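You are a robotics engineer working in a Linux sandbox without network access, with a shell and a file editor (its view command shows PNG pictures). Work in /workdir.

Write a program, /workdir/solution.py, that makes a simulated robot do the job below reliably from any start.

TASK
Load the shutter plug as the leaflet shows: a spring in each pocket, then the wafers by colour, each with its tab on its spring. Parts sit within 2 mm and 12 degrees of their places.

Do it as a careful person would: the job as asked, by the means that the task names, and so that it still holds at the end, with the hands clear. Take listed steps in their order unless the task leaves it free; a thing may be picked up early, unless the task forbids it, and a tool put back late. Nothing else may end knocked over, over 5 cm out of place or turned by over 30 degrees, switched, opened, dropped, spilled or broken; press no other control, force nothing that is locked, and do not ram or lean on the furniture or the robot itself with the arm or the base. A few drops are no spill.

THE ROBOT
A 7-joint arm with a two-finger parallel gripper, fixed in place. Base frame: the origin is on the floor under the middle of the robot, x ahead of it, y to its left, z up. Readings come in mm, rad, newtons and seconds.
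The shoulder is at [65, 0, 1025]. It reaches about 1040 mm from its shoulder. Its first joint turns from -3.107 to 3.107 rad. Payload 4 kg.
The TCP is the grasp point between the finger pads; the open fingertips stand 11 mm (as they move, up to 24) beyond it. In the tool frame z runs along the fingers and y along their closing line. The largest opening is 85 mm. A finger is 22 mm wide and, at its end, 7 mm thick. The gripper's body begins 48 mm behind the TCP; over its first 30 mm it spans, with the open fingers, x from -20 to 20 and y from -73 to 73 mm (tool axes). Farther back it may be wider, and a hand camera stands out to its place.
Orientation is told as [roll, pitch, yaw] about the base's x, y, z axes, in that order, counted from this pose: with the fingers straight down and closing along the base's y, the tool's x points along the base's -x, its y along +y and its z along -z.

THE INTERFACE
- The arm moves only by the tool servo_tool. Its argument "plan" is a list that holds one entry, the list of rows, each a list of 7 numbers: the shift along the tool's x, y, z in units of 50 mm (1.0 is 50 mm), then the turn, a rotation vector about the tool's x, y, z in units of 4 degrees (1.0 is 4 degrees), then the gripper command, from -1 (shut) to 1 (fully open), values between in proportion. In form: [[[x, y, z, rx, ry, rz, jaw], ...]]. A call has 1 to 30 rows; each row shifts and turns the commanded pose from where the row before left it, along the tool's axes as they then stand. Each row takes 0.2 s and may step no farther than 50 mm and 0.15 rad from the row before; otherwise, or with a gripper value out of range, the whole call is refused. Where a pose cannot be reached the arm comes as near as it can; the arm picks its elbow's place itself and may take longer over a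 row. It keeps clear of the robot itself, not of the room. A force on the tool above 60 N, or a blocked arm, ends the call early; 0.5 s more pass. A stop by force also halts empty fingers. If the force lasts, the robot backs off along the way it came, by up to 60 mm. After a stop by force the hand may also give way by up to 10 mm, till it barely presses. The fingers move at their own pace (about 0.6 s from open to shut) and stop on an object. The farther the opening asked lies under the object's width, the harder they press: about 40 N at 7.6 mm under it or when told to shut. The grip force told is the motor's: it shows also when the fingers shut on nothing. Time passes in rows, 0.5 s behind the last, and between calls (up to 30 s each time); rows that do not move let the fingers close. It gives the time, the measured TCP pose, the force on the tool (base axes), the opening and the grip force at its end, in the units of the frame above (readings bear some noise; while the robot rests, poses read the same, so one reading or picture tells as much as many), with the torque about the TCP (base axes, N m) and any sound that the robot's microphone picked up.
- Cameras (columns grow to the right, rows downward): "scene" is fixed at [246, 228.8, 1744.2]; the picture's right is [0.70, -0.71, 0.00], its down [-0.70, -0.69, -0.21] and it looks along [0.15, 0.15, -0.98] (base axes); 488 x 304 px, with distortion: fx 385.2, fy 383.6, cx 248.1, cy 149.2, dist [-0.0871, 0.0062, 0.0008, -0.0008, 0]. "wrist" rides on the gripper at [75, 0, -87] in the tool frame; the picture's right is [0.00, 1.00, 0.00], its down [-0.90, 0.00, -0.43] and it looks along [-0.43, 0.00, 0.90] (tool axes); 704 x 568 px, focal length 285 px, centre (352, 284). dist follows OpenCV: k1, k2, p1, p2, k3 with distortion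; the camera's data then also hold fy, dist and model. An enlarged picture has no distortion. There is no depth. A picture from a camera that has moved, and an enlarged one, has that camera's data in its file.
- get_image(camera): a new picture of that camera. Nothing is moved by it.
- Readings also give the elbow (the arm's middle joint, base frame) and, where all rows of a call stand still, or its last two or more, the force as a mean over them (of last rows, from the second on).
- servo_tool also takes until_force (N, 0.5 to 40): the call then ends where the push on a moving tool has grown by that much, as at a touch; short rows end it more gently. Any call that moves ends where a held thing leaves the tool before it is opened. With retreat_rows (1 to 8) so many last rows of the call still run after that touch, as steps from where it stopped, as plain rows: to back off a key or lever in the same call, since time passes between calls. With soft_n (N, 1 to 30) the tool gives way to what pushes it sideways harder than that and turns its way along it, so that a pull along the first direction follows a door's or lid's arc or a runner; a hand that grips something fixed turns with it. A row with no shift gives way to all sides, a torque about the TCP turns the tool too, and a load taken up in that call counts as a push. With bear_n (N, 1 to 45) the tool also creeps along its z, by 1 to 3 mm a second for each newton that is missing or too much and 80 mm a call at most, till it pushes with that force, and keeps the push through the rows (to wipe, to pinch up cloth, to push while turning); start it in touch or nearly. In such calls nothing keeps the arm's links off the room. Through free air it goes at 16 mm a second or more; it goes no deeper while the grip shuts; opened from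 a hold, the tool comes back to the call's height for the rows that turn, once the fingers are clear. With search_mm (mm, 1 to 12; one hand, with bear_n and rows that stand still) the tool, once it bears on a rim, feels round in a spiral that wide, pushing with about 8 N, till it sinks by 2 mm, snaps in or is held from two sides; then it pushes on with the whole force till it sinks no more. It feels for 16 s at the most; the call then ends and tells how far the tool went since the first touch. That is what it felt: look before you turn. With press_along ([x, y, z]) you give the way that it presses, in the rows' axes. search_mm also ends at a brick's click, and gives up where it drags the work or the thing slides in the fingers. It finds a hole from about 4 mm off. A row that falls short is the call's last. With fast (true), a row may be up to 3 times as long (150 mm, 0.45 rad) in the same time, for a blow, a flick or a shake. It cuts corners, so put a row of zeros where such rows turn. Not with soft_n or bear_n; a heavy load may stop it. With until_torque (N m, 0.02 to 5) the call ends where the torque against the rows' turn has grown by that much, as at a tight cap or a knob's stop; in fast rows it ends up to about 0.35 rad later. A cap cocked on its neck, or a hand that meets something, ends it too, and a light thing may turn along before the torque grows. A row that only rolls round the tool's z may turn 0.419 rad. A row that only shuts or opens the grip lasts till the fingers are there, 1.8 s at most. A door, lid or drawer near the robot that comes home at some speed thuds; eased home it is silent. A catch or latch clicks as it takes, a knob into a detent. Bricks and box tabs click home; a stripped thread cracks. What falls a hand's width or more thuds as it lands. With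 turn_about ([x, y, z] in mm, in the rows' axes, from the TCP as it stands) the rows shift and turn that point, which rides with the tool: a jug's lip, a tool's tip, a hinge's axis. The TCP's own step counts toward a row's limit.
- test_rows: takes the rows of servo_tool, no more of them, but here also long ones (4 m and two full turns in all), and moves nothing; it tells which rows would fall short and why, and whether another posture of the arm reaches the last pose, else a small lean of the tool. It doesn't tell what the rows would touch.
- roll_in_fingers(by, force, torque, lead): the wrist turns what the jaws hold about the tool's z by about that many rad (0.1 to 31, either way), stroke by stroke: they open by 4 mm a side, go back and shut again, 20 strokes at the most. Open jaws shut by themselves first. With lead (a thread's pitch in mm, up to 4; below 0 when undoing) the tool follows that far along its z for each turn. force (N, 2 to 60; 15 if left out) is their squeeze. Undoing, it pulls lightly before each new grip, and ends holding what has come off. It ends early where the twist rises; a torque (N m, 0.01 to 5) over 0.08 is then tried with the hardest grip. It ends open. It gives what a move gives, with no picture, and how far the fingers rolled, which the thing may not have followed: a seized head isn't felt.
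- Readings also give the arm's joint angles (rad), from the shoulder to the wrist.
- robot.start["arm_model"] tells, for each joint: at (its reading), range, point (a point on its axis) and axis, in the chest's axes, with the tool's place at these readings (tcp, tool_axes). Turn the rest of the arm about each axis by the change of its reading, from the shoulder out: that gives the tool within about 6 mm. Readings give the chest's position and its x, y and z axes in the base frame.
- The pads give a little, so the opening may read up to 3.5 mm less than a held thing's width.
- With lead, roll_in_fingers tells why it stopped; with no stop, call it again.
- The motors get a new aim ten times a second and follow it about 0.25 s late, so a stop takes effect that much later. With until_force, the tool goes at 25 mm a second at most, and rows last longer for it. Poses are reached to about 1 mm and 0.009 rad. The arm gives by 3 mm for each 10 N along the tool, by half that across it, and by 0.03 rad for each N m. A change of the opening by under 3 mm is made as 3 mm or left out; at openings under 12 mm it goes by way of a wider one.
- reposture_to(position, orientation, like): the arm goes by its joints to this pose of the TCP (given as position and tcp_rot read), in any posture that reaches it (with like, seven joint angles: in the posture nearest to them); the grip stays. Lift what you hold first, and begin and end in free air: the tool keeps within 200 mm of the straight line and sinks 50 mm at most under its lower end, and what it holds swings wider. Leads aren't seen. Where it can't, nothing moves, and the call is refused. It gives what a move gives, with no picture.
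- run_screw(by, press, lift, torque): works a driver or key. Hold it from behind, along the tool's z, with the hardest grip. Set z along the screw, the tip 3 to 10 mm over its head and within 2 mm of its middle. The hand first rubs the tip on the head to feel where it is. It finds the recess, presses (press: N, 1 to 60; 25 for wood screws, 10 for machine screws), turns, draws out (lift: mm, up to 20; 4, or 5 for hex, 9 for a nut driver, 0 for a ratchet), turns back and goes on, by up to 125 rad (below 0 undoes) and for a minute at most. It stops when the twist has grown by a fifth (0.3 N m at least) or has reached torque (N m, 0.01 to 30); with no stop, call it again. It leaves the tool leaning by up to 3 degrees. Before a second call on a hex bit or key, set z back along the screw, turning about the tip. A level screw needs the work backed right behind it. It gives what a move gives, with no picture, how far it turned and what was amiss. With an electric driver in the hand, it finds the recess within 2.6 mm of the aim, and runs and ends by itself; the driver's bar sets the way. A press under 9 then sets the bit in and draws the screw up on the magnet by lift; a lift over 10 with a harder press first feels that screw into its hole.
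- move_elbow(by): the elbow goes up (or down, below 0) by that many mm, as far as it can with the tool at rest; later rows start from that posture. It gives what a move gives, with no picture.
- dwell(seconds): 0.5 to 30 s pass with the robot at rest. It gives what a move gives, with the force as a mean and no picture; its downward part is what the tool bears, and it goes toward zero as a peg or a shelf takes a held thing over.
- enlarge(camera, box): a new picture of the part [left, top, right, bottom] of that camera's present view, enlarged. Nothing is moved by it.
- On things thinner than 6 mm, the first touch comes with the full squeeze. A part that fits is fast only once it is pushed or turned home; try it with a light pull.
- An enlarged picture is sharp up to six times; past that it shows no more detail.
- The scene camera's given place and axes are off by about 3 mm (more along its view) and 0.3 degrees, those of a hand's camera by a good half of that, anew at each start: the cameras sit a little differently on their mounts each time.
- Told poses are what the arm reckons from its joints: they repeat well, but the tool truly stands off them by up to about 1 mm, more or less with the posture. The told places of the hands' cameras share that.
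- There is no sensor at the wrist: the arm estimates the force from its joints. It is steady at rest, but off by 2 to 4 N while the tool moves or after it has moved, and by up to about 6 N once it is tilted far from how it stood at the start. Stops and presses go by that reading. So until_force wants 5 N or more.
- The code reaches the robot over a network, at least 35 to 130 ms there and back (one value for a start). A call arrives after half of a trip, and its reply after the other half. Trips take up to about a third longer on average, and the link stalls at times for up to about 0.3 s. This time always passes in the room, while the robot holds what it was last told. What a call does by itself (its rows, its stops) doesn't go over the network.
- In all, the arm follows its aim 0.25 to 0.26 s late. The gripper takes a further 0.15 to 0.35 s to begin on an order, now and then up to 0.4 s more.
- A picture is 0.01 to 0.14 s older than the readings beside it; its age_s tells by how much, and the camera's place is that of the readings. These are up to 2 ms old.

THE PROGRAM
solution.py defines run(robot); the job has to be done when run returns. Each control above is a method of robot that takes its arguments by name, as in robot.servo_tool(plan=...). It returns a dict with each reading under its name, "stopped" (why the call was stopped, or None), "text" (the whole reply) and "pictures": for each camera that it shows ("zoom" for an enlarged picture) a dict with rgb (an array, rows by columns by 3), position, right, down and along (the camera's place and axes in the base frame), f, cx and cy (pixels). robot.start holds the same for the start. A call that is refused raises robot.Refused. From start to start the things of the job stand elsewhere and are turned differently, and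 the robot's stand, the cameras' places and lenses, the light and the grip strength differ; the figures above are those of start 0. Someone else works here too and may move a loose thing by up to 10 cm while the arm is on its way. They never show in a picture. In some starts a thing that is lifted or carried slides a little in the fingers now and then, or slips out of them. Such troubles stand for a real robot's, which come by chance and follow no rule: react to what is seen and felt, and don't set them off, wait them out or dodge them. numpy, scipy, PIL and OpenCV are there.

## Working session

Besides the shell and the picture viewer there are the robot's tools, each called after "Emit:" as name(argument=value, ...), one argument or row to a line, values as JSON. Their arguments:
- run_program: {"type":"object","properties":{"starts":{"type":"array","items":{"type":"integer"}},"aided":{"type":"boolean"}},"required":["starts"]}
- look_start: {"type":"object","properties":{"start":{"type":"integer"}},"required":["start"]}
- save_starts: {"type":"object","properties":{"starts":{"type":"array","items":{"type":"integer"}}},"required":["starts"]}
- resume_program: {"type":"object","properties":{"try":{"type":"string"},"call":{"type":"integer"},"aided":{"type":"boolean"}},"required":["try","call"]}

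Start 0 reads:
t: 0.0
position: [46.4, 373.8, 1092.8]
tcp_rot: [0.002, 0.0, 0.0]
contact_force: [0.0, 0.0, 0.0]
wrist_torque: [0.0, 0.0, 0.0]
finger_gap: 85.2
grasp_force: 0.0
joint angles: [1.593, 0.147, -0.012, 1.548, 0.002, 1.445, 1.536]
elbow: [64.0, 61.0, 1441.3]
chest position: [-0.0, -0.0, 1024.9]
chest axes: [[1.0, 0.0, 0.0], [0.0, 1.0, 0.0], [0.0, 0.0, 1.0]]
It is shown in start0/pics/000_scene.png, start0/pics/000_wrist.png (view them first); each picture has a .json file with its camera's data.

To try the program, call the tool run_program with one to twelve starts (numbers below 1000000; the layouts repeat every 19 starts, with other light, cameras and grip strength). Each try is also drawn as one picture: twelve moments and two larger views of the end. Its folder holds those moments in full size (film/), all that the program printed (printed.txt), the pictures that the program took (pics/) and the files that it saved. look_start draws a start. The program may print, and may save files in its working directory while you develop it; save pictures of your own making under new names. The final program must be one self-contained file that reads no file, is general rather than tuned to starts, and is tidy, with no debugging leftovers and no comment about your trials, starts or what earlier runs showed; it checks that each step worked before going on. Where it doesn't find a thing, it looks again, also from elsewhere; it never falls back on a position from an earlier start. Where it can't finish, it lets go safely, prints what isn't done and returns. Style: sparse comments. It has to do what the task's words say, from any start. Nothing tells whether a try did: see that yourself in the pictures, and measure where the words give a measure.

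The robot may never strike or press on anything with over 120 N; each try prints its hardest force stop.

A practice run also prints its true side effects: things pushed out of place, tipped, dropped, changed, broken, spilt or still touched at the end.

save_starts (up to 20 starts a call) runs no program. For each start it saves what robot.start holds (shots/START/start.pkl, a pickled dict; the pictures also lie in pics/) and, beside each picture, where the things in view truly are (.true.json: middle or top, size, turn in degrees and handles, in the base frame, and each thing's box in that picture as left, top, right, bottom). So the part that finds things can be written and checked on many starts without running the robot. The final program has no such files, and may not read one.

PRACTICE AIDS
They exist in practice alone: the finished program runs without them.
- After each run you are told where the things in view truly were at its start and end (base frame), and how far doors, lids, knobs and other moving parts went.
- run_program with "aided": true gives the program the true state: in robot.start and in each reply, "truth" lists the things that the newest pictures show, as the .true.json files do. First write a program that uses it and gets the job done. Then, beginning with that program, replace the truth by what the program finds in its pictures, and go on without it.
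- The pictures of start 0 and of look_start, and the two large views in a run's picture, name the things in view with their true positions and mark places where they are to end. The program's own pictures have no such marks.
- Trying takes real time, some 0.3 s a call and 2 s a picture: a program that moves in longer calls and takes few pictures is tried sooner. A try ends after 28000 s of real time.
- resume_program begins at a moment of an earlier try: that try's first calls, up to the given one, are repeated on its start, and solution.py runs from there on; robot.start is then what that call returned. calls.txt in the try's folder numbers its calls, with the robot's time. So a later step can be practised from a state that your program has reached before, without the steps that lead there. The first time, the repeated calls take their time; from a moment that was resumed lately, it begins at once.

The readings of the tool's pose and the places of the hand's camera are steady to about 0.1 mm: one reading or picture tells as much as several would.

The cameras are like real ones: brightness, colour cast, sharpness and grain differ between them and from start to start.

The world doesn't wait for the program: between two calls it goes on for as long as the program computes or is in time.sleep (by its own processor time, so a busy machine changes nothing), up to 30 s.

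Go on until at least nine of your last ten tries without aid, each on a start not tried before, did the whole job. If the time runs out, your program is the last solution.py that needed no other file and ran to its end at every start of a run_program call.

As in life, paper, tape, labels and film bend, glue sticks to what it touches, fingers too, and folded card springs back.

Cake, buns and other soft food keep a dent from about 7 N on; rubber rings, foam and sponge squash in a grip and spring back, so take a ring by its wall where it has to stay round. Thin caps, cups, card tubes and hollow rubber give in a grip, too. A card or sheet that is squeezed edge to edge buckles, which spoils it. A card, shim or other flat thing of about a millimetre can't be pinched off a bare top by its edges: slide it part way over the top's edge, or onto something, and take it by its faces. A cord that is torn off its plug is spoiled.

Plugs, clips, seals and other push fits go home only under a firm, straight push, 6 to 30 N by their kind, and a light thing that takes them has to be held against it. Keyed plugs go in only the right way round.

```bash
cd /workdir; ls -laR . | head -50; cat start0/pics/*.json
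```

```text
.:
total 16
drwxr-xr-x  4 agent agent 4096 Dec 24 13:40 .
drwxr-xr-x 22 root  root  4096 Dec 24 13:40 ..
drwxr-xr-x  2 agent agent 4096 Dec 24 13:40 pics
drwxr-xr-x  3 agent agent 4096 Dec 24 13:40 start0

./pics:
total 8
drwxr-xr-x 2 agent agent 4096 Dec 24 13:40 .
drwxr-xr-x 4 agent agent 4096 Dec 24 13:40 ..

./start0:
total 12
drwxr-xr-x 3 agent agent 4096 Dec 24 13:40 .
drwxr-xr-x 4 agent agent 4096 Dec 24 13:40 ..
drwxr-xr-x 2 agent agent 4096 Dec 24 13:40 pics

./start0/pics:
total 756
drwxr-xr-x 2 agent agent   4096 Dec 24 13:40 .
drwxr-xr-x 3 agent agent   4096 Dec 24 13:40 ..
-rw-r--r-- 1 agent agent    273 Jan  1  1970 000_scene.json
-rw-r--r-- 1 agent agent 191590 Jan  1  1970 000_scene.png
-rw-r--r-- 1 agent agent    194 Jan  1  1970 000_wrist.json
-rw-r--r-- 1 agent agent 562657 Jan  1  1970 000_wrist.png
{"position": [246.0, 228.8, 1744.2], "right": [0.7032, -0.711, 0.0], "down": [-0.6952, -0.6876, -0.2096], "along": [0.149, 0.1474, -0.9778], "f": 385.2, "cx": 248.1, "cy": 149.2, "fy": 383.6, "dist": [-0.0871, 0.0062, 0.0008, -0.0008, 0], "model": "radial", "age_s": 0.121}{"position": [-28.6, 373.6, 1180.6], "right": [-0.0009, 1.0, 0.0023], "down": [0.9025, -0.0002, 0.4307], "along": [0.4307, 0.0025, -0.9025], "f": 284.6, "cx": 352.0, "cy": 284.0, "age_s": 0.138}
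```

View /workdir/start0/pics/000_scene.png

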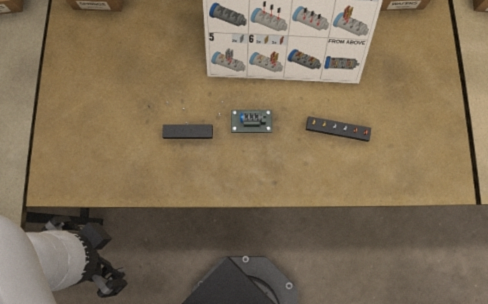

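View /workdir/start0/pics/000_wrist.png

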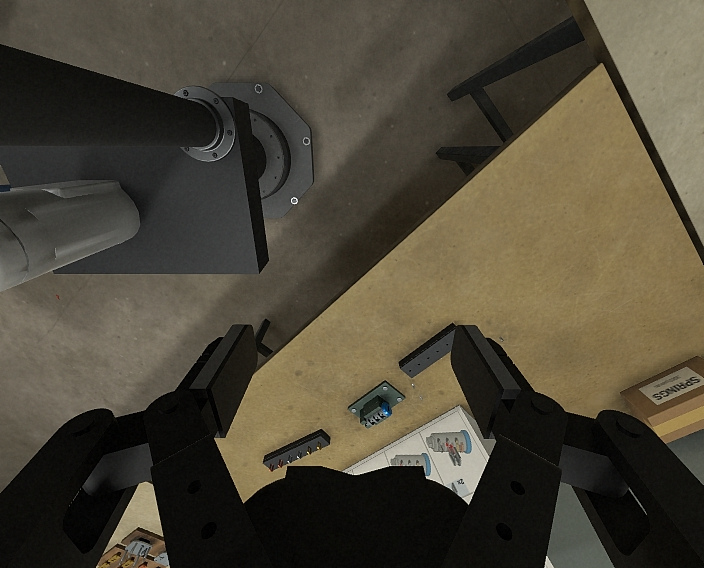

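Emit:
look_start(
  start=0,
)

```text
t: 0.0
position: [46.4, 373.8, 1092.8]
tcp_rot: [0.002, 0.0, 0.0]
contact_force: [0.0, 0.0, 0.0]
wrist_torque: [0.0, 0.0, 0.0]
finger_gap: 85.2
grasp_force: 0.0
joint angles: [1.593, 0.147, -0.012, 1.548, 0.002, 1.445, 1.536]
elbow: [64.0, 61.0, 1441.3]
chest position: [-0.0, -0.0, 1024.9]
chest axes: [[1.0, 0.0, 0.0], [0.0, 1.0, 0.0], [0.0, 0.0, 1.0]]
pictures: runs/001_start0/pics/000_scene.png, runs/001_start0/pics/000_wrist.png
```

Emit:
save_starts(
  starts=[0,1,2,3,4,5,6,7,8,9,10,11,12,13,14,15,16,17,18],
)

```text
shots/0: start.pkl, pics/000_scene.true.json, pics/000_wrist.true.json
shots/1: start.pkl, pics/000_scene.true.json, pics/000_wrist.true.json
shots/2: start.pkl, pics/000_scene.true.json, pics/000_wrist.true.json
shots/3: start.pkl, pics/000_scene.true.json, pics/000_wrist.true.json
shots/4: start.pkl, pics/000_scene.true.json, pics/000_wrist.true.json
shots/5: start.pkl, pics/000_scene.true.json, pics/000_wrist.true.json
shots/6: start.pkl, pics/000_scene.true.json, pics/000_wrist.true.json
shots/7: start.pkl, pics/000_scene.true.json, pics/000_wrist.true.json
shots/8: start.pkl, pics/000_scene.true.json, pics/000_wrist.true.json
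shots/9: start.pkl, pics/000_scene.true.json, pics/000_wrist.true.json
shots/10: start.pkl, pics/000_scene.true.json, pics/000_wrist.true.json
shots/11: start.pkl, pics/000_scene.true.json, pics/000_wrist.true.json
shots/12: start.pkl, pics/000_scene.true.json, pics/000_wrist.true.json
shots/13: start.pkl, pics/000_scene.true.json, pics/000_wrist.true.json
shots/14: start.pkl, pics/000_scene.true.json, pics/000_wrist.true.json
shots/15: start.pkl, pics/000_scene.true.json, pics/000_wrist.true.json
shots/16: start.pkl, pics/000_scene.true.json, pics/000_wrist.true.json
shots/17: start.pkl, pics/000_scene.true.json, pics/000_wrist.true.json
shots/18: start.pkl, pics/000_scene.true.json, pics/000_wrist.true.json
```

```bash
cd /workdir; ls -R runs shots/0; cat shots/0/pics/000_scene.true.json; echo; cat shots/0/pics/000_wrist.true.json; python3 -c "
import pickle
d=pickle.load(open('shots/0/start.pkl','rb'))
for k,v in d.items():
    if k!='pictures': print(k,v)
    else:
        for c,p in v.items(): print(c,{a:(b if a!='rgb' else b.shape) for a,b in p.items()})
"; nproc; free -g; python3 -c "import cv2,scipy,numpy;print(cv2.__version__,scipy.__version__,numpy.__version__)"; pip list 2>/dev/null
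```

```text
runs:
001_start0

runs/001_start0:
pics

runs/001_start0/pics:
000_scene.json
000_scene.png
000_wrist.json
000_wrist.png

shots/0:
pics
start.pkl

shots/0/pics:
000_scene.json
000_scene.png
000_scene.true.json
000_wrist.json
000_wrist.png
000_wrist.true.json
{"time_s": 0.0, "things": []}
{"time_s": 0.0, "things": []}stopped None
text t: 0.0
position: [46.4, 373.8, 1092.8]
tcp_rot: [0.002, 0.0, 0.0]
contact_force: [0.0, 0.0, 0.0]
wrist_torque: [0.0, 0.0, 0.0]
finger_gap: 85.2
grasp_force: 0.0
joint angles: [1.593, 0.147, -0.012, 1.548, 0.002, 1.445, 1.536]
elbow: [64.0, 61.0, 1441.3]
chest position: [-0.0, -0.0, 1024.9]
chest axes: [[1.0, 0.0, 0.0], [0.0, 1.0, 0.0], [0.0, 0.0, 1.0]]
t 0.0
position [46.4, 373.8, 1092.8]
tcp_rot [0.002, 0.0, 0.0]
contact_force [0.0, 0.0, 0.0]
wrist_torque [0.0, 0.0, 0.0]
finger_gap 85.2
grasp_force 0.0
joint angles [1.593, 0.147, -0.012, 1.548, 0.002, 1.445, 1.536]
elbow [64.0, 61.0, 1441.3]
chest position [-0.0, -0.0, 1024.9]
chest axes [[1.0, 0.0, 0.0], [0.0, 1.0, 0.0], [0.0, 0.0, 1.0]]
scene {'position': array([ 246. ,  228.8, 1744.2]), 'right': array([ 0.7032, -0.711 ,  0.    ]), 'down': array([-0.6952, -0.6876, -0.2096]), 'along': array([ 0.149 ,  0.1474, -0.9778]), 'f': 385.2, 'cx': 248.1, 'cy': 149.2, 'fy': 383.6, 'dist': array([-0.0871,  0.0062,  0.0008, -0.0008,  0.    ]), 'model': 'radial', 'age_s': 0.121, 'rgb': (304, 488, 3)}
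wrist {'position': array([ -28.6,  373.6, 1180.6]), 'right': array([-9.0e-04,  1.0e+00,  2.3e-03]), 'down': array([ 9.025e-01, -2.000e-04,  4.307e-01]), 'along': array([ 0.4307,  0.0025, -0.9025]), 'f': 284.6, 'cx': 352.0, 'cy': 284.0, 'age_s': 0.138, 'rgb': (568, 704, 3)}
arm_model {'at': [1.59296, 0.14626, -0.01274, 1.54828, 0.00175, 1.44496, 1.53659], 'range': [[-3.05433, 3.05433], [-2.19911, 2.19911], [-3.05433, 3.05433], [0.03491, 2.53073], [-3.05433, 3.05433], [-2.04204, 2.04204], [-3.05433, 3.05433]], 'point': [[60.0, 0.0, -128.4], [65.4, 0.1, 0.0], [71.1, 30.9, 208.1], [64.0, 61.3, 416.3], [50.4, 267.8, 390.6], [46.5, 372.9, 377.5], [46.3, 373.2, 210.1]], 'axis': [[0.0, 0.0, 1.0], [-0.9998, -0.0222, 0.0], [0.0032, -0.1456, -0.9893], [-0.9994, -0.0348, 0.0019], [0.0348, -0.9918, 0.1233], [-0.9994, -0.035, 0.0001], [0.0002, -0.0023, 1.0]], 'slides': [False, False, False, False, False, False, False], 'tcp': [46.3, 373.6, 68.0], 'tool_axes': [[-1.0, -0.0008, 0.0002], [-0.0008, 1.0, 0.0023], [-0.0002, 0.0023, -1.0]]}
2
               total        used        free      shared  buff/cache   available
Mem:               3           0           3           0           0           3
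Swap:              0           0           0
4.12.0 1.16.1 2.3.5
```

View /workdir/runs/001_start0/pics/000_scene.png

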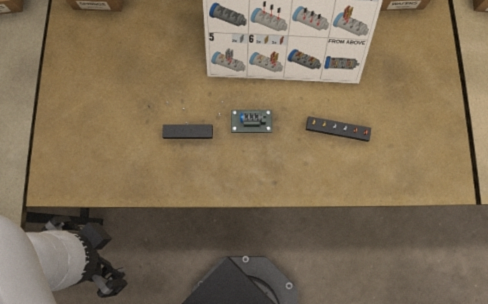

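```bash
cd /workdir; cat shots/*/pics/000_scene.true.json | head -c 3000; echo; python3 -c "
import pickle,numpy as np
from PIL import Image
ims=[]
for i in range(19):
    d=pickle.load(open(f'shots/{i}/start.pkl','rb'))
    s=d['pictures']['scene']
    print(i,d['position'],d['tcp_rot'],d['chest position'],s['position'],s['along'],s['rgb'].shape,s['f'],d['pictures']['wrist']['f'], d['joint angles'])
    ims.append(s['rgb'])
W=np.zeros((304*5,488*4,3),np.uint8)
for i,m in enumerate(ims):
    W[i//4*304:i//4*304+m.shape[0],i%4*488:i%4*488+m.shape[1]]=m
Image.fromarray(W).save('pics/all_scene.png')
"
```

```text
{"time_s": 0.0, "things": []}{"time_s": 0.0, "things": [{"name": "brass wafer", "centre": [490.0, 280.0, 763.0], "size": [2.0, 14.0, 22.0], "yaw": -65.0, "tilt": 0, "foot_top_z": [752.0, 774.0]}, {"name": "steel wafer", "centre": [514.0, 229.0, 763.0], "size": [2.0, 14.0, 22.0], "yaw": -65.0, "tilt": 0, "foot_top_z": [752.0, 774.0]}, {"name": "steel wafer", "centre": [502.0, 254.0, 763.0], "size": [2.0, 14.0, 22.0], "yaw": -65.0, "tilt": 0, "foot_top_z": [752.0, 774.0]}, {"name": "brass wafer", "centre": [478.0, 305.0, 763.0], "size": [2.0, 14.0, 22.0], "yaw": -65.0, "tilt": 0, "foot_top_z": [752.0, 774.0]}, {"name": "spring holder", "centre": [318.0, 523.0, 750.0], "size": [132.0, 36.0, 20.0], "yaw": -45.0, "tilt": 0, "foot_top_z": [740.0, 759.0], "box": [186, 76, 226, 105]}, {"name": "shutter plug", "centre": [460.0, 424.0, 776.0], "size": [59.0, 26.0, 26.0], "yaw": -45.0, "tilt": 0, "foot_top_z": [763.0, 789.0], "box": [247, 95, 267, 109]}, {"name": "wafer holder", "centre": [507.0, 241.0, 749.0], "size": [172.0, 36.0, 19.0], "yaw": -65.0, "tilt": 0, "foot_top_z": [740.0, 759.0], "box": [268, 132, 314, 178]}]}{"time_s": 0.0, "things": [{"name": "brass wafer", "centre":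 [593.0, 293.0, 763.0], "size": [2.0, 14.0, 22.0], "yaw": -42.0, "tilt": 0, "foot_top_z": [752.0, 774.0]}, {"name": "spring holder", "centre": [354.0, 488.0, 750.0], "size": [132.0, 36.0, 20.0], "yaw": -45.0, "tilt": 0, "foot_top_z": [740.0, 759.0], "box": [168, 136, 220, 154]}]}{"time_s": 0.0, "things": [{"name": "copper wafer", "centre": [522.0, 134.0, 763.0], "size": [2.0, 14.0, 22.0], "yaw": -18.0, "tilt": 0, "foot_top_z": [752.0, 774.0]}, {"name": "spring holder", "centre": [283.0, 488.0, 750.0], "size": [132.0, 36.0, 20.0], "yaw": -45.0, "tilt": 0, "foot_top_z": [740.0, 759.0], "box": [152, 158, 204, 195]}]}{"time_s": 0.0, "things": [{"name": "spring holder", "centre": [389.0, 453.0, 750.0], "size": [132.0, 36.0, 20.0], "yaw": -45.0, "tilt": 0, "foot_top_z": [740.0, 759.0], "box": [204, 109, 247, 135]}, {"name": "shutter plug", "centre": [530.0, 354.0, 776.0], "size": [59.0, 26.0, 26.0], "yaw": -45.0, "tilt": 0, "foot_top_z": [763.0, 789.0], "box": [269, 122, 289, 135]}]}{"time_s": 0.0, "things": [{"name": "brass wafer", "centre": [558.0, 290.0, 763.0], "size": [2.0, 14.0, 22.0], "yaw": -76.0, "tilt": 0, "foot_top_z": [752.0, 774.0]}, {"name": "steel wafer", "centre": [572.0, 236.0, 763.0], "size": [2.0, 14.0, 22.0], "yaw": -76.0, "tilt": 0, "foot_top_z": [752.0, 774.0]}, {"name": "steel wafer", "centre": [565.0, 263.0, 763.0], "size": [2.0, 14.0, 22.0], "yaw": -76.0, "tilt": 0, "foot_top_z": [752.0, 774.0]}, {"name": "copper wafer", "centre": [578.0, 208.0, 763.0], "size": [2.0, 14.0, 22.0], "yaw": -76.0, "tilt": 0, "foot_top_z": [752.0, 774.0]}, {"name": "brass wafer", "centre": [551.0, 317.0, 763.0], "size": [2.0, 14.0, 22.0], "yaw": -76.0, "tilt": 0, "foot_top_z": [752.0, 774.0]}, {"name": "spring holder", "centre": [283.0, 488.0, 750.0], "size": [132.0, 36.0,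 20.0], "y
0 [46.4, 373.8, 1092.8] [0.002, 0.0, 0.0] [-0.0, -0.0, 1024.9] [ 246.   228.8 1744.2] [ 0.149   0.1474 -0.9778] (304, 488, 3) 385.2 284.6 [1.593, 0.147, -0.012, 1.548, 0.002, 1.445, 1.536]
1 [243.3, 390.2, 1019.3] [0.0, 0.0, 0.0] [-0.0, 0.1, 1024.6] [ 332.8  156.6 1733.7] [ 0.0495  0.1459 -0.9881] (304, 488, 3) 324.3 284.6 [1.114, 0.319, -0.021, 1.562, 0.007, 1.262, 2.007]
2 [463.6, 10.2, 1114.1] [0.002, -0.002, -0.002] [-0.1, 0.1, 1025.2] [ 339.   221.4 1781.2] [ 0.1569  0.2039 -0.9663] (304, 488, 3) 385.2 284.6 [2.248, -0.644, 1.473, 1.426, 0.651, 1.742, 2.473]
3 [150.7, 434.7, 1010.8] [0.002, 0.0, 0.0] [0.0, -0.1, 1024.8] [ 108.7  268.8 1662.2] [ 0.3722  0.0583 -0.9263] (304, 488, 3) 382.2 284.6 [1.337, 0.354, -0.037, 1.538, 0.014, 1.248, 1.766]
4 [149.6, 434.7, 1077.6] [0.0, 0.0, 0.0] [0.0, -0.1, 1024.6] [ 163.9  156.6 1671.5] [ 0.1866  0.1971 -0.9625] (304, 488, 3) 358.8 284.6 [1.4, 0.318, 0.051, 1.372, -0.016, 1.452, 1.792]
5 [481.2, 252.6, 1032.9] [0.0, -0.002, -0.002] [0.2, -0.1, 1024.8] [ 450.8  298.  1703.7] [ 0.0414  0.2234 -0.9739] (304, 488, 3) 385.2 284.6 [0.293, 0.483, -0.407, 1.309, 0.188, 1.386, 2.449]
6 [186.2, 420.5, 1063.4] [0.0, 0.0, 0.0] [-0.0, 0.1, 1024.7] [ 409.9    5.5 1714.4] [ 0.0976  0.2922 -0.9514] (304, 488, 3) 297.9 284.6 [1.272, 0.312, -0.007, 1.426, 0.002, 1.403, 1.864]
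7 [101.2, 440.5, 1079.2] [0.002, 0.0, 0.0] [-0.1, 0.0, 1024.7] [ 297.5  122.6 1735.7] [ 0.0972  0.2319 -0.9679] (304, 488, 3) 349.5 284.6 [1.503, 0.312, 0.042, 1.375, -0.014, 1.454, 1.679]
8 [143.3, 347.6, 1114.9] [0.0, 0.0, 0.0] [0.1, -0.1, 1024.9] [ 129.3  107.2 1998.2] [ 0.2349  0.2993 -0.9248] (304, 488, 3) 385.2 284.6 [1.323, 0.105, -0.01, 1.527, 0.002, 1.51, 1.81]
9 [51.8, 372.7, 1094.3] [0.0, 0.0, -0.002] [-0.1, 0.0, 1024.7] [ 198.   300.1 1723.5] [ 0.2246  0.1344 -0.9651] (304, 488, 3) 377.3 284.6 [1.569, 0.145, -0.023, 1.546, 0.003, 1.45, 1.546]
10 [115.7, 357.5, 1088.1] [0.0, -0.002, 0.0] [0.1, 0.1, 1024.8] [ 164.1   62.2 1670.5] [ 0.2785  0.3113 -0.9086] (304, 488, 3) 385.2 284.6 [1.414, 0.12, -0.002, 1.593, 0.002, 1.428, 1.726]
11 [86.0, 366.5, 1084.1] [0.001, 0.0, 0.002] [0.1, 0.1, 1024.8] [ 134.1  249.3 1735.2] [ 0.2651  0.0774 -0.9611] (304, 488, 3) 385.2 284.6 [1.491, 0.134, -0.007, 1.59, 0.002, 1.415, 1.646]
12 [256.0, 382.1, 1075.4] [0.0, 0.0, 0.0] [-0.2, 0.1, 1024.9] [ 303.5   64.3 1702. ] [ 0.1144  0.275  -0.9546] (304, 488, 3) 325.3 284.6 [1.059, 0.286, -0.049, 1.424, 0.014, 1.431, 2.033]
13 [240.2, 401.8, 1060.4] [-0.002, 0.0, 0.0] [0.1, 0.2, 1024.9] [ 200.    47.  1684.1] [ 0.2331  0.3188 -0.9187] (304, 488, 3) 385.2 284.6 [1.121, 0.318, -0.035, 1.428, 0.01, 1.396, 1.986]
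14 [215.3, 406.3, 1048.6] [-0.002, 0.0, 0.001] [0.0, -0.1, 1024.7] [ 359.3  125.1 1694.4] [-0.0184  0.2021 -0.9792] (304, 488, 3) 317.2 284.6 [1.166, 0.311, -0.051, 1.477, 0.016, 1.356, 1.925]
15 [452.9, 78.8, 1112.7] [0.0, 0.0, 0.0] [-0.2, -0.2, 1024.8] [ 128.4  234.7 1705.6] [ 0.2252  0.0227 -0.974 ] (304, 488, 3) 344.2 284.6 [-0.567, 0.407, -1.171, 1.384, 0.374, 1.592, 2.578]
16 [446.8, 309.7, 1039.3] [0.0, 0.0, 0.0] [-0.1, -0.1, 1024.8] [-164.6  509.4 1486.5] [ 0.7191 -0.0662 -0.6917] (304, 488, 3) 376.1 284.6 [0.616, 0.461, -0.093, 1.283, 0.042, 1.4, 2.435]
17 [395.9, 233.5, 1107.8] [0.0, 0.0, 0.0] [0.2, 0.1, 1024.8] [ 308.5  346.6 1732. ] [ 0.1757  0.1433 -0.974 ] (304, 488, 3) 385.2 284.6 [0.45, 0.237, -0.204, 1.391, 0.049, 1.517, 2.491]
18 [515.9, 55.7, 1040.1] [0.0, 0.0, 0.0] [-0.0, 0.1, 1024.7] [ 173.8  274.9 1732.8] [ 0.2867  0.1168 -0.9509] (304, 488, 3) 361.6 284.6 [-0.524, 0.611, -1.152, 1.393, 0.555, 1.487, 2.541]
```

View /workdir/pics/all_scene.png

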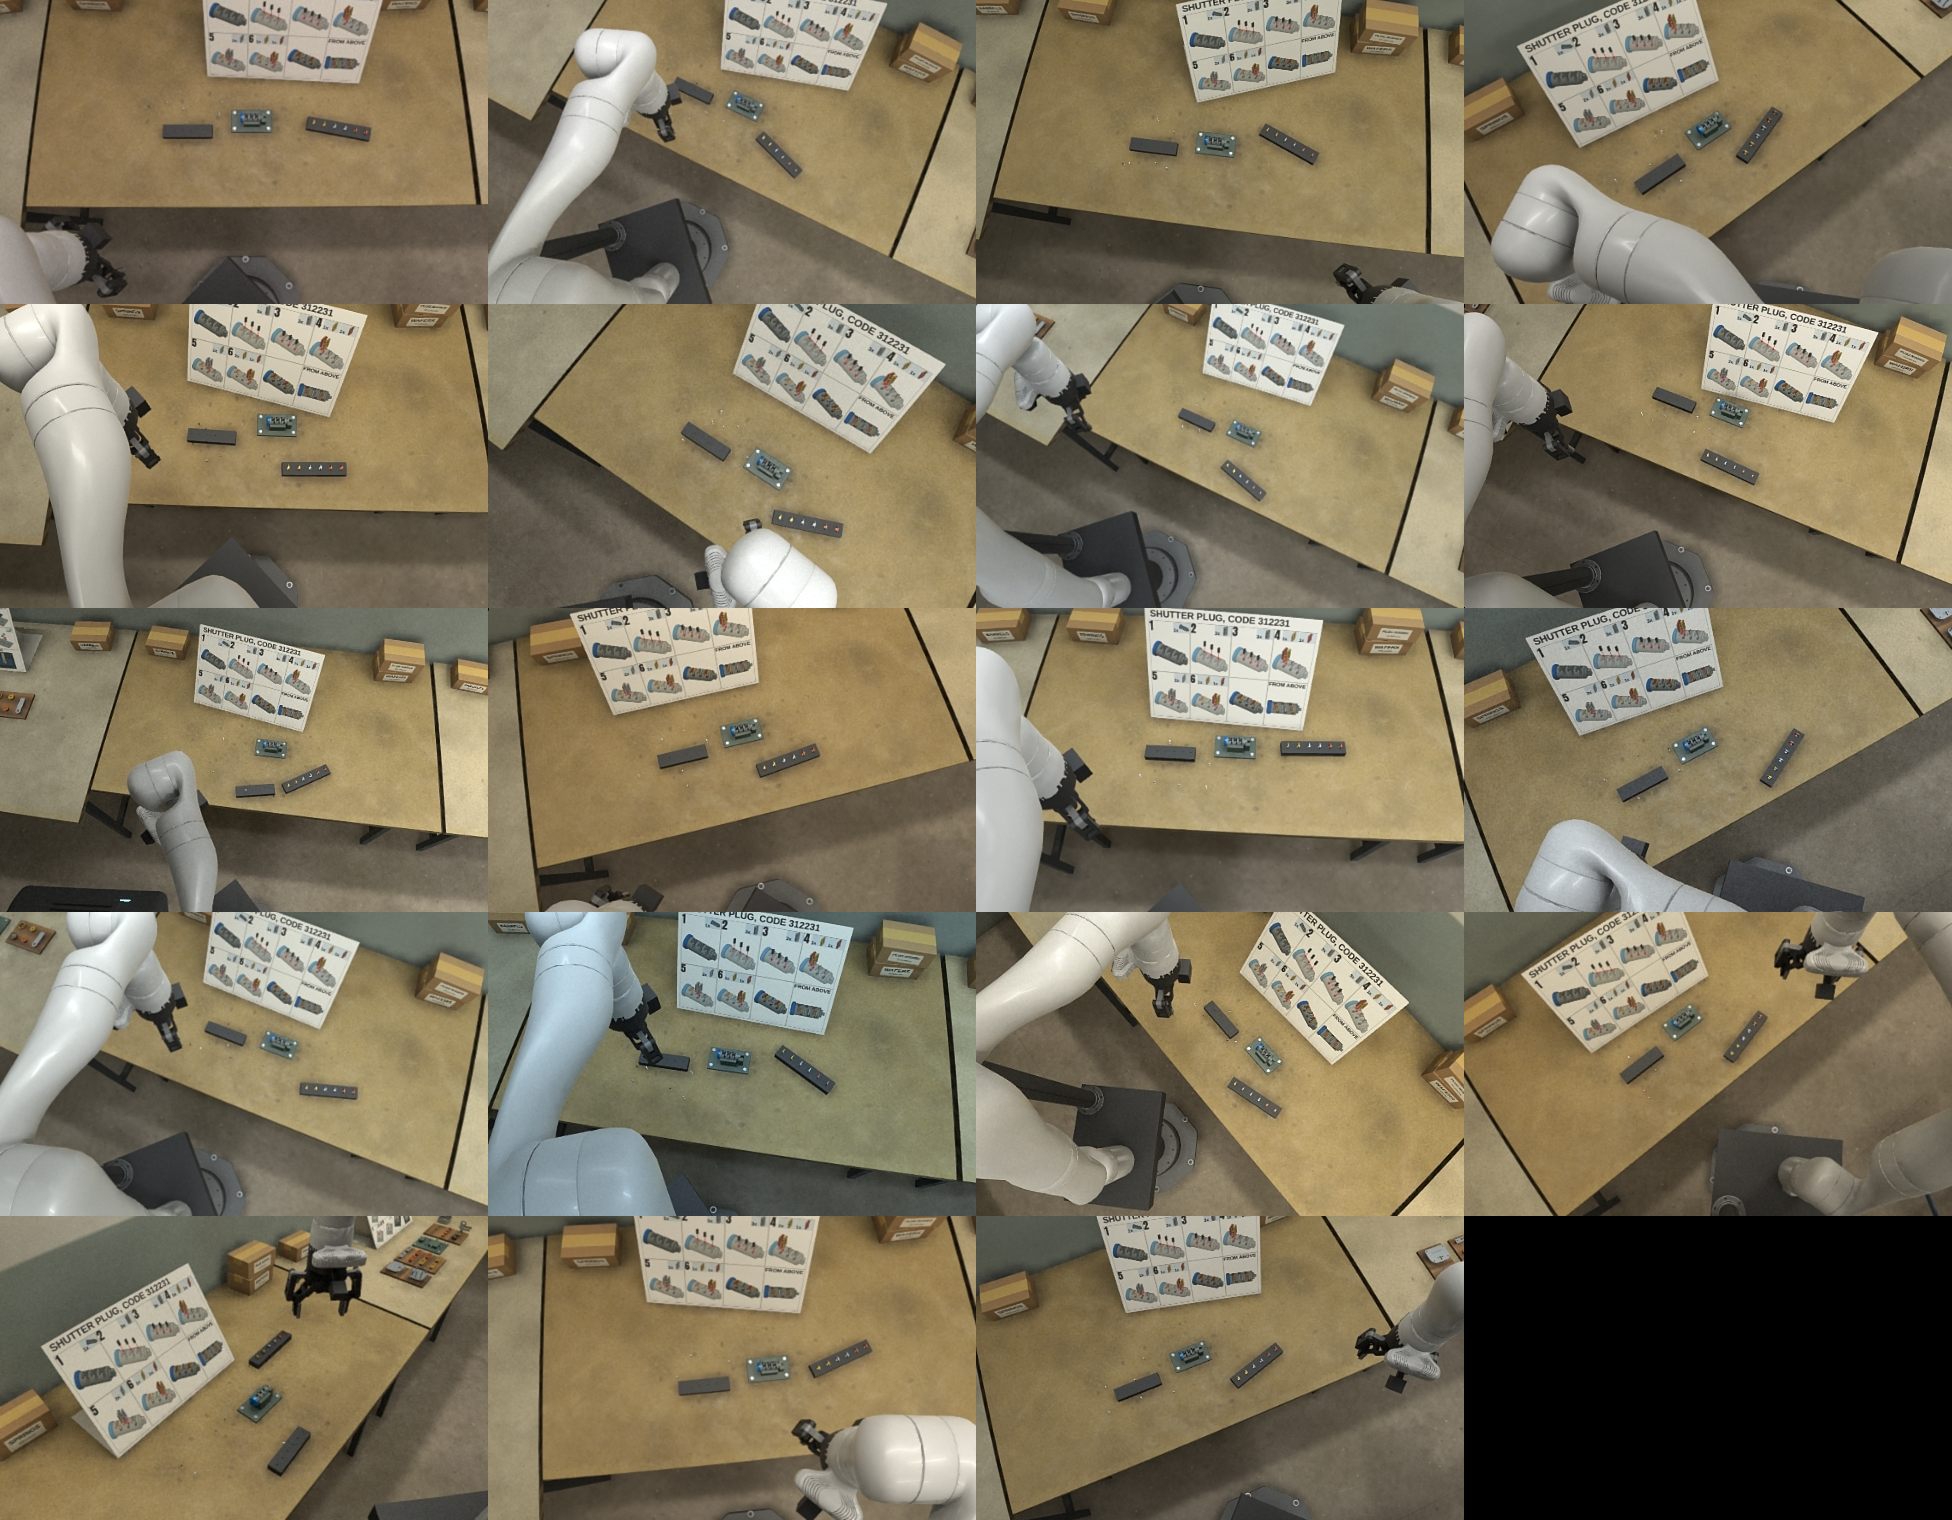

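```bash
cd /workdir; python3 -c "
import json
for i in range(19):
    seen=set()
    print('---',i)
    for c in ['scene','wrist']:
        for t in json.load(open(f'shots/{i}/pics/000_{c}.true.json'))['things']:
            k=(t['name'],tuple(t['centre']))
            if k in seen: continue
            seen.add(k)
            print(c,{a:b for a,b in t.items() if a not in('box','tilt')})
"
```

```text
--- 0
--- 1
scene {'name': 'brass wafer', 'centre': [490.0, 280.0, 763.0], 'size': [2.0, 14.0, 22.0], 'yaw': -65.0, 'foot_top_z': [752.0, 774.0]}
scene {'name': 'steel wafer', 'centre': [514.0, 229.0, 763.0], 'size': [2.0, 14.0, 22.0], 'yaw': -65.0, 'foot_top_z': [752.0, 774.0]}
scene {'name': 'steel wafer', 'centre': [502.0, 254.0, 763.0], 'size': [2.0, 14.0, 22.0], 'yaw': -65.0, 'foot_top_z': [752.0, 774.0]}
scene {'name': 'brass wafer', 'centre': [478.0, 305.0, 763.0], 'size': [2.0, 14.0, 22.0], 'yaw': -65.0, 'foot_top_z': [752.0, 774.0]}
scene {'name': 'spring holder', 'centre': [318.0, 523.0, 750.0], 'size': [132.0, 36.0, 20.0], 'yaw': -45.0, 'foot_top_z': [740.0, 759.0]}
scene {'name': 'shutter plug', 'centre': [460.0, 424.0, 776.0], 'size': [59.0, 26.0, 26.0], 'yaw': -45.0, 'foot_top_z': [763.0, 789.0]}
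scene {'name': 'wafer holder', 'centre': [507.0, 241.0, 749.0], 'size': [172.0, 36.0, 19.0], 'yaw': -65.0, 'foot_top_z': [740.0, 759.0]}
--- 2
scene {'name': 'brass wafer', 'centre': [642.0, 374.0, 763.0], 'size': [2.0, 14.0, 22.0], 'yaw': -68.0, 'foot_top_z': [752.0, 774.0]}
scene {'name': 'steel wafer', 'centre': [662.0, 322.0, 763.0], 'size': [2.0, 14.0, 22.0], 'yaw': -68.0, 'foot_top_z': [752.0, 774.0]}
scene {'name': 'steel wafer', 'centre': [652.0, 348.0, 763.0], 'size': [2.0, 14.0, 22.0], 'yaw': -68.0, 'foot_top_z': [752.0, 774.0]}
scene {'name': 'brass wafer', 'centre': [631.0, 400.0, 763.0], 'size': [2.0, 14.0, 22.0], 'yaw': -68.0, 'foot_top_z': [752.0, 774.0]}
--- 3
scene {'name': 'brass wafer', 'centre': [499.0, 237.0, 763.0], 'size': [2.0, 14.0, 22.0], 'yaw': -27.0, 'foot_top_z': [752.0, 774.0]}
scene {'name': 'steel wafer', 'centre': [549.0, 212.0, 763.0], 'size': [2.0, 14.0, 22.0], 'yaw': -27.0, 'foot_top_z': [752.0, 774.0]}
scene {'name': 'steel wafer', 'centre': [524.0, 224.0, 763.0], 'size': [2.0, 14.0, 22.0], 'yaw': -27.0, 'foot_top_z': [752.0, 774.0]}
scene {'name': 'copper wafer', 'centre': [574.0, 199.0, 763.0], 'size': [2.0, 14.0, 22.0], 'yaw': -27.0, 'foot_top_z': [752.0, 774.0]}
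scene {'name': 'brass wafer', 'centre': [474.0, 249.0, 763.0], 'size': [2.0, 14.0, 22.0], 'yaw': -27.0, 'foot_top_z': [752.0, 774.0]}
scene {'name': 'spring holder', 'centre': [389.0, 453.0, 750.0], 'size': [132.0, 36.0, 20.0], 'yaw': -45.0, 'foot_top_z': [740.0, 759.0]}
--- 4
scene {'name': 'spring holder', 'centre': [305.0, 450.0, 750.0], 'size': [132.0, 36.0, 20.0], 'yaw': -47.0, 'foot_top_z': [740.0, 759.0]}
scene {'name': 'shutter plug', 'centre': [460.0, 354.0, 776.0], 'size': [59.0, 26.0, 26.0], 'yaw': -45.0, 'foot_top_z': [763.0, 789.0]}
--- 5
scene {'name': 'wafer spring', 'centre': [367.0, 575.0, 746.0], 'size': [4.0, 4.0, 11.0], 'yaw': -89.0, 'foot_top_z': [740.0, 751.0]}
scene {'name': 'copper wafer', 'centre': [696.0, 278.0, 763.0], 'size': [2.0, 14.0, 22.0], 'yaw': -23.0, 'foot_top_z': [752.0, 774.0]}
scene {'name': 'brass wafer', 'centre': [593.0, 322.0, 763.0], 'size': [2.0, 14.0, 22.0], 'yaw': -23.0, 'foot_top_z': [752.0, 774.0]}
scene {'name': 'wafer spring', 'centre': [478.0, 631.0, 746.0], 'size': [4.0, 4.0, 11.0], 'yaw': 155.0, 'foot_top_z': [740.0, 751.0]}
scene {'name': 'steel wafer', 'centre': [645.0, 300.0, 763.0], 'size': [2.0, 14.0, 22.0], 'yaw': -23.0, 'foot_top_z': [752.0, 774.0]}
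scene {'name': 'steel wafer', 'centre': [619.0, 311.0, 763.0], 'size': [2.0, 14.0, 22.0], 'yaw': -23.0, 'foot_top_z': [752.0, 774.0]}
scene {'name': 'copper wafer', 'centre': [671.0, 289.0, 763.0], 'size': [2.0, 14.0, 22.0], 'yaw': -23.0, 'foot_top_z': [752.0, 774.0]}
scene {'name': 'brass wafer', 'centre': [568.0, 333.0, 763.0], 'size': [2.0, 14.0, 22.0], 'yaw': -23.0, 'foot_top_z': [752.0, 774.0]}
scene {'name': 'wafer holder', 'centre': [632.0, 305.0, 749.0], 'size': [172.0, 36.0, 19.0], 'yaw': -23.0, 'foot_top_z': [740.0, 759.0]}
scene {'name': 'shutter plug', 'centre': [566.0, 460.0, 776.0], 'size': [59.0, 26.0, 26.0], 'yaw': -45.0, 'foot_top_z': [763.0, 789.0]}
scene {'name': 'spring holder', 'centre': [424.0, 559.0, 750.0], 'size': [132.0, 36.0, 20.0], 'yaw': -45.0, 'foot_top_z': [740.0, 759.0]}
--- 6
scene {'name': 'brass wafer', 'centre': [522.0, 232.0, 763.0], 'size': [2.0, 14.0, 22.0], 'yaw': -61.0, 'foot_top_z': [752.0, 774.0]}
scene {'name': 'brass wafer', 'centre': [509.0, 256.0, 763.0], 'size': [2.0, 14.0, 22.0], 'yaw': -61.0, 'foot_top_z': [752.0, 774.0]}
scene {'name': 'spring holder', 'centre': [460.0, 453.0, 750.0], 'size': [132.0, 36.0, 20.0], 'yaw': -45.0, 'foot_top_z': [740.0, 759.0]}
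--- 7
scene {'name': 'copper wafer', 'centre': [476.0, 252.0, 763.0], 'size': [2.0, 14.0, 22.0], 'yaw': -48.0, 'foot_top_z': [752.0, 774.0]}
scene {'name': 'brass wafer', 'centre': [401.0, 335.0, 763.0], 'size': [2.0, 14.0, 22.0], 'yaw': -48.0, 'foot_top_z': [752.0, 774.0]}
scene {'name': 'steel wafer', 'centre': [438.0, 293.0, 763.0], 'size': [2.0, 14.0, 22.0], 'yaw': -48.0, 'foot_top_z': [752.0, 774.0]}
scene {'name': 'steel wafer', 'centre': [420.0, 314.0, 763.0], 'size': [2.0, 14.0, 22.0], 'yaw': -48.0, 'foot_top_z': [752.0, 774.0]}
scene {'name': 'copper wafer', 'centre': [457.0, 272.0, 763.0], 'size': [2.0, 14.0, 22.0], 'yaw': -48.0, 'foot_top_z': [752.0, 774.0]}
scene {'name': 'brass wafer', 'centre': [382.0, 356.0, 763.0], 'size': [2.0, 14.0, 22.0], 'yaw': -48.0, 'foot_top_z': [752.0, 774.0]}
scene {'name': 'spring holder', 'centre': [354.0, 559.0, 750.0], 'size': [132.0, 36.0, 20.0], 'yaw': -45.0, 'foot_top_z': [740.0, 759.0]}
--- 8
scene {'name': 'spring holder', 'centre': [388.0, 405.0, 750.0], 'size': [132.0, 36.0, 20.0], 'yaw': -34.0, 'foot_top_z': [740.0, 759.0]}
--- 9
scene {'name': 'copper wafer', 'centre': [524.0, 286.0, 763.0], 'size': [2.0, 14.0, 22.0], 'yaw': -39.0, 'foot_top_z': [752.0, 774.0]}
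scene {'name': 'brass wafer', 'centre': [437.0, 356.0, 763.0], 'size': [2.0, 14.0, 22.0], 'yaw': -39.0, 'foot_top_z': [752.0, 774.0]}
--- 10
scene {'name': 'brass wafer', 'centre': [593.0, 293.0, 763.0], 'size': [2.0, 14.0, 22.0], 'yaw': -42.0, 'foot_top_z': [752.0, 774.0]}
scene {'name': 'spring holder', 'centre': [354.0, 488.0, 750.0], 'size': [132.0, 36.0, 20.0], 'yaw': -45.0, 'foot_top_z': [740.0, 759.0]}
--- 11
scene {'name': 'copper wafer', 'centre': [522.0, 134.0, 763.0], 'size': [2.0, 14.0, 22.0], 'yaw': -18.0, 'foot_top_z': [752.0, 774.0]}
scene {'name': 'spring holder', 'centre': [283.0, 488.0, 750.0], 'size': [132.0, 36.0, 20.0], 'yaw': -45.0, 'foot_top_z': [740.0, 759.0]}
--- 12
scene {'name': 'spring holder', 'centre': [389.0, 453.0, 750.0], 'size': [132.0, 36.0, 20.0], 'yaw': -45.0, 'foot_top_z': [740.0, 759.0]}
scene {'name': 'shutter plug', 'centre': [530.0, 354.0, 776.0], 'size': [59.0, 26.0, 26.0], 'yaw': -45.0, 'foot_top_z': [763.0, 789.0]}
--- 13
scene {'name': 'brass wafer', 'centre': [558.0, 290.0, 763.0], 'size': [2.0, 14.0, 22.0], 'yaw': -76.0, 'foot_top_z': [752.0, 774.0]}
scene {'name': 'steel wafer', 'centre': [572.0, 236.0, 763.0], 'size': [2.0, 14.0, 22.0], 'yaw': -76.0, 'foot_top_z': [752.0, 774.0]}
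scene {'name': 'steel wafer', 'centre': [565.0, 263.0, 763.0], 'size': [2.0, 14.0, 22.0], 'yaw': -76.0, 'foot_top_z': [752.0, 774.0]}
scene {'name': 'copper wafer', 'centre': [578.0, 208.0, 763.0], 'size': [2.0, 14.0, 22.0], 'yaw': -76.0, 'foot_top_z': [752.0, 774.0]}
scene {'name': 'brass wafer', 'centre': [551.0, 317.0, 763.0], 'size': [2.0, 14.0, 22.0], 'yaw': -76.0, 'foot_top_z': [752.0, 774.0]}
scene {'name': 'spring holder', 'centre': [283.0, 488.0, 750.0], 'size': [132.0, 36.0, 20.0], 'yaw': -45.0, 'foot_top_z': [740.0, 759.0]}
scene {'name': 'shutter plug', 'centre': [424.0, 389.0, 776.0], 'size': [59.0, 26.0, 26.0], 'yaw': -45.0, 'foot_top_z': [763.0, 789.0]}
scene {'name': 'leaflet', 'centre': [611.0, 517.0, 873.0], 'size': [420.0, 193.0, 265.0], 'yaw': -48.0, 'foot_top_z': [740.0, 1005.0]}
--- 14
scene {'name': 'brass wafer', 'centre': [379.0, 256.0, 763.0], 'size': [2.0, 14.0, 22.0], 'yaw': -29.0, 'foot_top_z': [752.0, 774.0]}
scene {'name': 'spring holder', 'centre': [319.0, 456.0, 750.0], 'size': [132.0, 36.0, 20.0], 'yaw': -45.0, 'foot_top_z': [740.0, 759.0]}
scene {'name': 'shutter plug', 'centre': [460.0, 354.0, 776.0], 'size': [59.0, 26.0, 26.0], 'yaw': -45.0, 'foot_top_z': [763.0, 789.0]}
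scene {'name': 'wafer holder', 'centre': [440.0, 221.0, 749.0], 'size': [172.0, 36.0, 19.0], 'yaw': -29.0, 'foot_top_z': [740.0, 759.0]}
--- 15
scene {'name': 'wafer spring', 'centre': [245.0, 435.0, 746.0], 'size': [4.0, 4.0, 11.0], 'yaw': -101.0, 'foot_top_z': [740.0, 751.0]}
scene {'name': 'wafer spring', 'centre': [227.0, 418.0, 746.0], 'size': [4.0, 4.0, 11.0], 'yaw': -177.0, 'foot_top_z': [740.0, 751.0]}
scene {'name': 'brass wafer', 'centre': [374.0, 202.0, 763.0], 'size': [2.0, 14.0, 22.0], 'yaw': -31.0, 'foot_top_z': [752.0, 774.0]}
scene {'name': 'wafer holder', 'centre': [433.0, 164.0, 749.0], 'size': [172.0, 36.0, 19.0], 'yaw': -31.0, 'foot_top_z': [740.0, 759.0]}
scene {'name': 'shutter plug', 'centre': [460.0, 354.0, 776.0], 'size': [59.0, 26.0, 26.0], 'yaw': -45.0, 'foot_top_z': [763.0, 789.0]}
--- 16
scene {'name': 'wafer spring', 'centre': [291.0, 619.0, 746.0], 'size': [4.0, 4.0, 11.0], 'yaw': 119.0, 'foot_top_z': [740.0, 751.0]}
scene {'name': 'copper wafer', 'centre': [715.0, 322.0, 763.0], 'size': [2.0, 14.0, 22.0], 'yaw': -43.0, 'foot_top_z': [752.0, 774.0]}
scene {'name': 'wafer spring', 'centre': [268.0, 589.0, 746.0], 'size': [4.0, 4.0, 11.0], 'yaw': 127.0, 'foot_top_z': [740.0, 751.0]}
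scene {'name': 'brass wafer', 'centre': [634.0, 398.0, 763.0], 'size': [2.0, 14.0, 22.0], 'yaw': -43.0, 'foot_top_z': [752.0, 774.0]}
scene {'name': 'steel wafer', 'centre': [674.0, 360.0, 763.0], 'size': [2.0, 14.0, 22.0], 'yaw': -43.0, 'foot_top_z': [752.0, 774.0]}
scene {'name': 'steel wafer', 'centre': [654.0, 379.0, 763.0], 'size': [2.0, 14.0, 22.0], 'yaw': -43.0, 'foot_top_z': [752.0, 774.0]}
scene {'name': 'copper wafer', 'centre': [695.0, 341.0, 763.0], 'size': [2.0, 14.0, 22.0], 'yaw': -43.0, 'foot_top_z': [752.0, 774.0]}
scene {'name': 'brass wafer', 'centre': [613.0, 417.0, 763.0], 'size': [2.0, 14.0, 22.0], 'yaw': -43.0, 'foot_top_z': [752.0, 774.0]}
scene {'name': 'shutter plug', 'centre': [460.0, 424.0, 776.0], 'size': [59.0, 26.0, 26.0], 'yaw': -45.0, 'foot_top_z': [763.0, 789.0]}
scene {'name': 'spring holder', 'centre': [309.0, 372.0, 750.0], 'size': [132.0, 36.0, 20.0], 'yaw': -41.0, 'foot_top_z': [740.0, 759.0]}
scene {'name': 'wafer holder', 'centre': [663.0, 369.0, 749.0], 'size': [172.0, 36.0, 19.0], 'yaw': -43.0, 'foot_top_z': [740.0, 759.0]}
scene {'name': 'leaflet', 'centre': [543.0, 692.0, 873.0], 'size': [420.0, 193.0, 265.0], 'yaw': -43.0, 'foot_top_z': [740.0, 1005.0]}
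--- 17
scene {'name': 'brass wafer', 'centre': [635.0, 313.0, 763.0], 'size': [2.0, 14.0, 22.0], 'yaw': -26.0, 'foot_top_z': [752.0, 774.0]}
scene {'name': 'steel wafer', 'centre': [660.0, 300.0, 763.0], 'size': [2.0, 14.0, 22.0], 'yaw': -26.0, 'foot_top_z': [752.0, 774.0]}
scene {'name': 'copper wafer', 'centre': [711.0, 276.0, 763.0], 'size': [2.0, 14.0, 22.0], 'yaw': -26.0, 'foot_top_z': [752.0, 774.0]}
scene {'name': 'brass wafer', 'centre': [610.0, 325.0, 763.0], 'size': [2.0, 14.0, 22.0], 'yaw': -26.0, 'foot_top_z': [752.0, 774.0]}
scene {'name': 'shutter plug', 'centre': [530.0, 424.0, 776.0], 'size': [59.0, 26.0, 26.0], 'yaw': -45.0, 'foot_top_z': [763.0, 789.0]}
--- 18
scene {'name': 'brass wafer', 'centre': [470.0, 327.0, 763.0], 'size': [2.0, 14.0, 22.0], 'yaw': -28.0, 'foot_top_z': [752.0, 774.0]}
scene {'name': 'steel wafer', 'centre': [519.0, 301.0, 763.0], 'size': [2.0, 14.0, 22.0], 'yaw': -28.0, 'foot_top_z': [752.0, 774.0]}
scene {'name': 'steel wafer', 'centre': [495.0, 314.0, 763.0], 'size': [2.0, 14.0, 22.0], 'yaw': -28.0, 'foot_top_z': [752.0, 774.0]}
scene {'name': 'copper wafer', 'centre': [544.0, 287.0, 763.0], 'size': [2.0, 14.0, 22.0], 'yaw': -28.0, 'foot_top_z': [752.0, 774.0]}
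scene {'name': 'brass wafer', 'centre': [445.0, 340.0, 763.0], 'size': [2.0, 14.0, 22.0], 'yaw': -28.0, 'foot_top_z': [752.0, 774.0]}
scene {'name': 'wafer holder', 'centre': [506.0, 306.0, 749.0], 'size': [172.0, 36.0, 19.0], 'yaw': -28.0, 'foot_top_z': [740.0, 759.0]}
```

```bash
cd /workdir; cat > lib0.py <<'EOF'
import numpy as np, cv2, pickle, time
from scipy.spatial.transform import Rotation as Rot
R0 = np.diag([-1.0, 1.0, -1.0])
def rot_of(rpy):
    return Rot.from_euler('xyz', rpy).as_matrix() @ R0
def down(yaw_deg, pitch_deg=0):
    return Rot.from_euler('z', yaw_deg, degrees=True).as_matrix() @ Rot.from_euler('y', pitch_deg, degrees=True).as_matrix() @ R0
class Arm:
    def __init__(s, robot):
        s.r = robot; s.take(robot.start); s.jaw = 1.0; s.n = 0; s.log = []
    def take(s, rep):
        s.rep = rep; s.p = np.array(rep['position'], float); s.R = rot_of(rep['tcp_rot']); return rep
    def rows(s, p, R, step=40, turn=0.12, jaw=None, p0=None, R0_=None):
        p0 = s.p if p0 is None else p0; Ra = s.R if R0_ is None else R0_
        rv = Rot.from_matrix(Ra.T @ R).as_rotvec()
        n = int(max(1, np.ceil(np.linalg.norm(p - p0) / step), np.ceil(np.linalg.norm(rv) / turn)))
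        out = []; Rc = Ra
        for i in range(n):
            out.append([*(Rc.T @ (p - p0) / n / 50), *(np.degrees(rv) / n / 4), s.jaw if jaw is None else jaw])
            Rc = Rc @ Rot.from_rotvec(rv / n).as_matrix()
        return [[float(v) for v in r] for r in out]
    def go(s, p, R=None, step=40, jaw=None, hold=0, **kw):
        if jaw is not None: s.jaw = jaw
        R = s.R if R is None else R
        rows = s.rows(np.array(p, float), R, step) + [[0, 0, 0, 0, 0, 0, s.jaw]] * hold
        while rows:
            rep = s.take(s.r.servo_tool(plan=[rows[:30]], **kw)); rows = rows[30:]
        return rep
    def save(s, name, pic):
        pic = dict(pic); pic['tcp'] = s.p.copy(); pic['R'] = s.R.copy(); pic['gap'] = s.rep['finger_gap']
        pickle.dump(pic, open(name + '.pkl', 'wb')); cv2.imwrite(name + '.png', pic['rgb'][..., ::-1])
    def snap(s, name, cam='wrist', box=None):
        if box is None: rep = s.r.get_image(camera=cam); pic = rep['pictures'][cam]
        else: rep = s.r.enlarge(camera=cam, box=[int(b) for b in box]); pic = rep['pictures']['zoom']
        s.save(name, pic); s.last = rep
        return pic
def proj(pic, P):
    d = np.asarray(P, float) - pic['position']
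    z = d @ pic['along']
    return np.stack([pic['cx'] + pic['f'] * (d @ pic['right']) / z, pic['cy'] + pic.get('fy', pic['f']) * (d @ pic['down']) / z], -1)
def box_at(pic, P, w):
    u, v = proj(pic, P); h = w * 568 / 704
    return [u - w / 2, v - h / 2, u + w / 2, v + h / 2]
EOF
cat lib0.py > solution.py; cat >> solution.py <<'EOF'
def run(robot):
    a = Arm(robot)
    print(robot.start.get('truth'))
    sc = robot.start['pictures']['scene']
    plug = np.array([460., 424, 776])
    a.snap('s_leaf', 'scene', [220, 0, 410, 110])
    a.snap('s_plug', 'scene', box_at(sc, plug, 80))
    a.snap('s_spr', 'scene', box_at(sc, [318, 523, 750], 110))
    R = down(45)
    rep = a.go([420, 390, 950], R); print(rep['text'], rep.keys(), rep['pictures'].keys())
    p = a.snap('w_over'); print(a.last['text'], a.last.get('truth'))
    rep = a.go([430, 400, 1000], down(45, -35)); print(rep['text'])
    p = a.snap('w_leaf'); print(a.last.get('truth'))
    for i, b in enumerate([[150, 100, 352, 284], [352, 100, 554, 284], [150, 230, 352, 400], [352, 230, 554, 400]]):
        z = a.snap(f'w_leaf{i}', box=b); print(a.last['text'], {k: (v if k != 'rgb' else v.shape) for k, v in z.items()})
    a.go([420, 390, 950], R)
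    a.go(plug + [0, 0, 50], R)
    p = a.snap('w_plug'); print(a.last.get('truth'))
    a.snap('w_plugz', box=box_at(p, plug, 160))
    a.go(plug + [25, 25, 50], down(45, 25.5))
    p = a.snap('w_plugtop'); print(a.last.get('truth'))
    a.snap('w_plugtopz', box=box_at(p, plug, 160))
    a.go([507, 241, 830], down(25))
    p = a.snap('w_waf'); print(a.last.get('truth'))
    a.snap('w_wafz', box=box_at(p, [507, 241, 765], 160))
    a.go([507, 241, 830], down(115))
    p = a.snap('w_waf2'); print(a.last.get('truth'))
    a.snap('w_waf2z', box=box_at(p, [507, 241, 765], 160))
    a.go([318, 523, 860], R)
    p = a.snap('w_spr'); print(a.last.get('truth'))
    a.snap('w_sprz', box=box_at(p, [318, 523, 750], 350))
EOF
```

```text
(no output)
```

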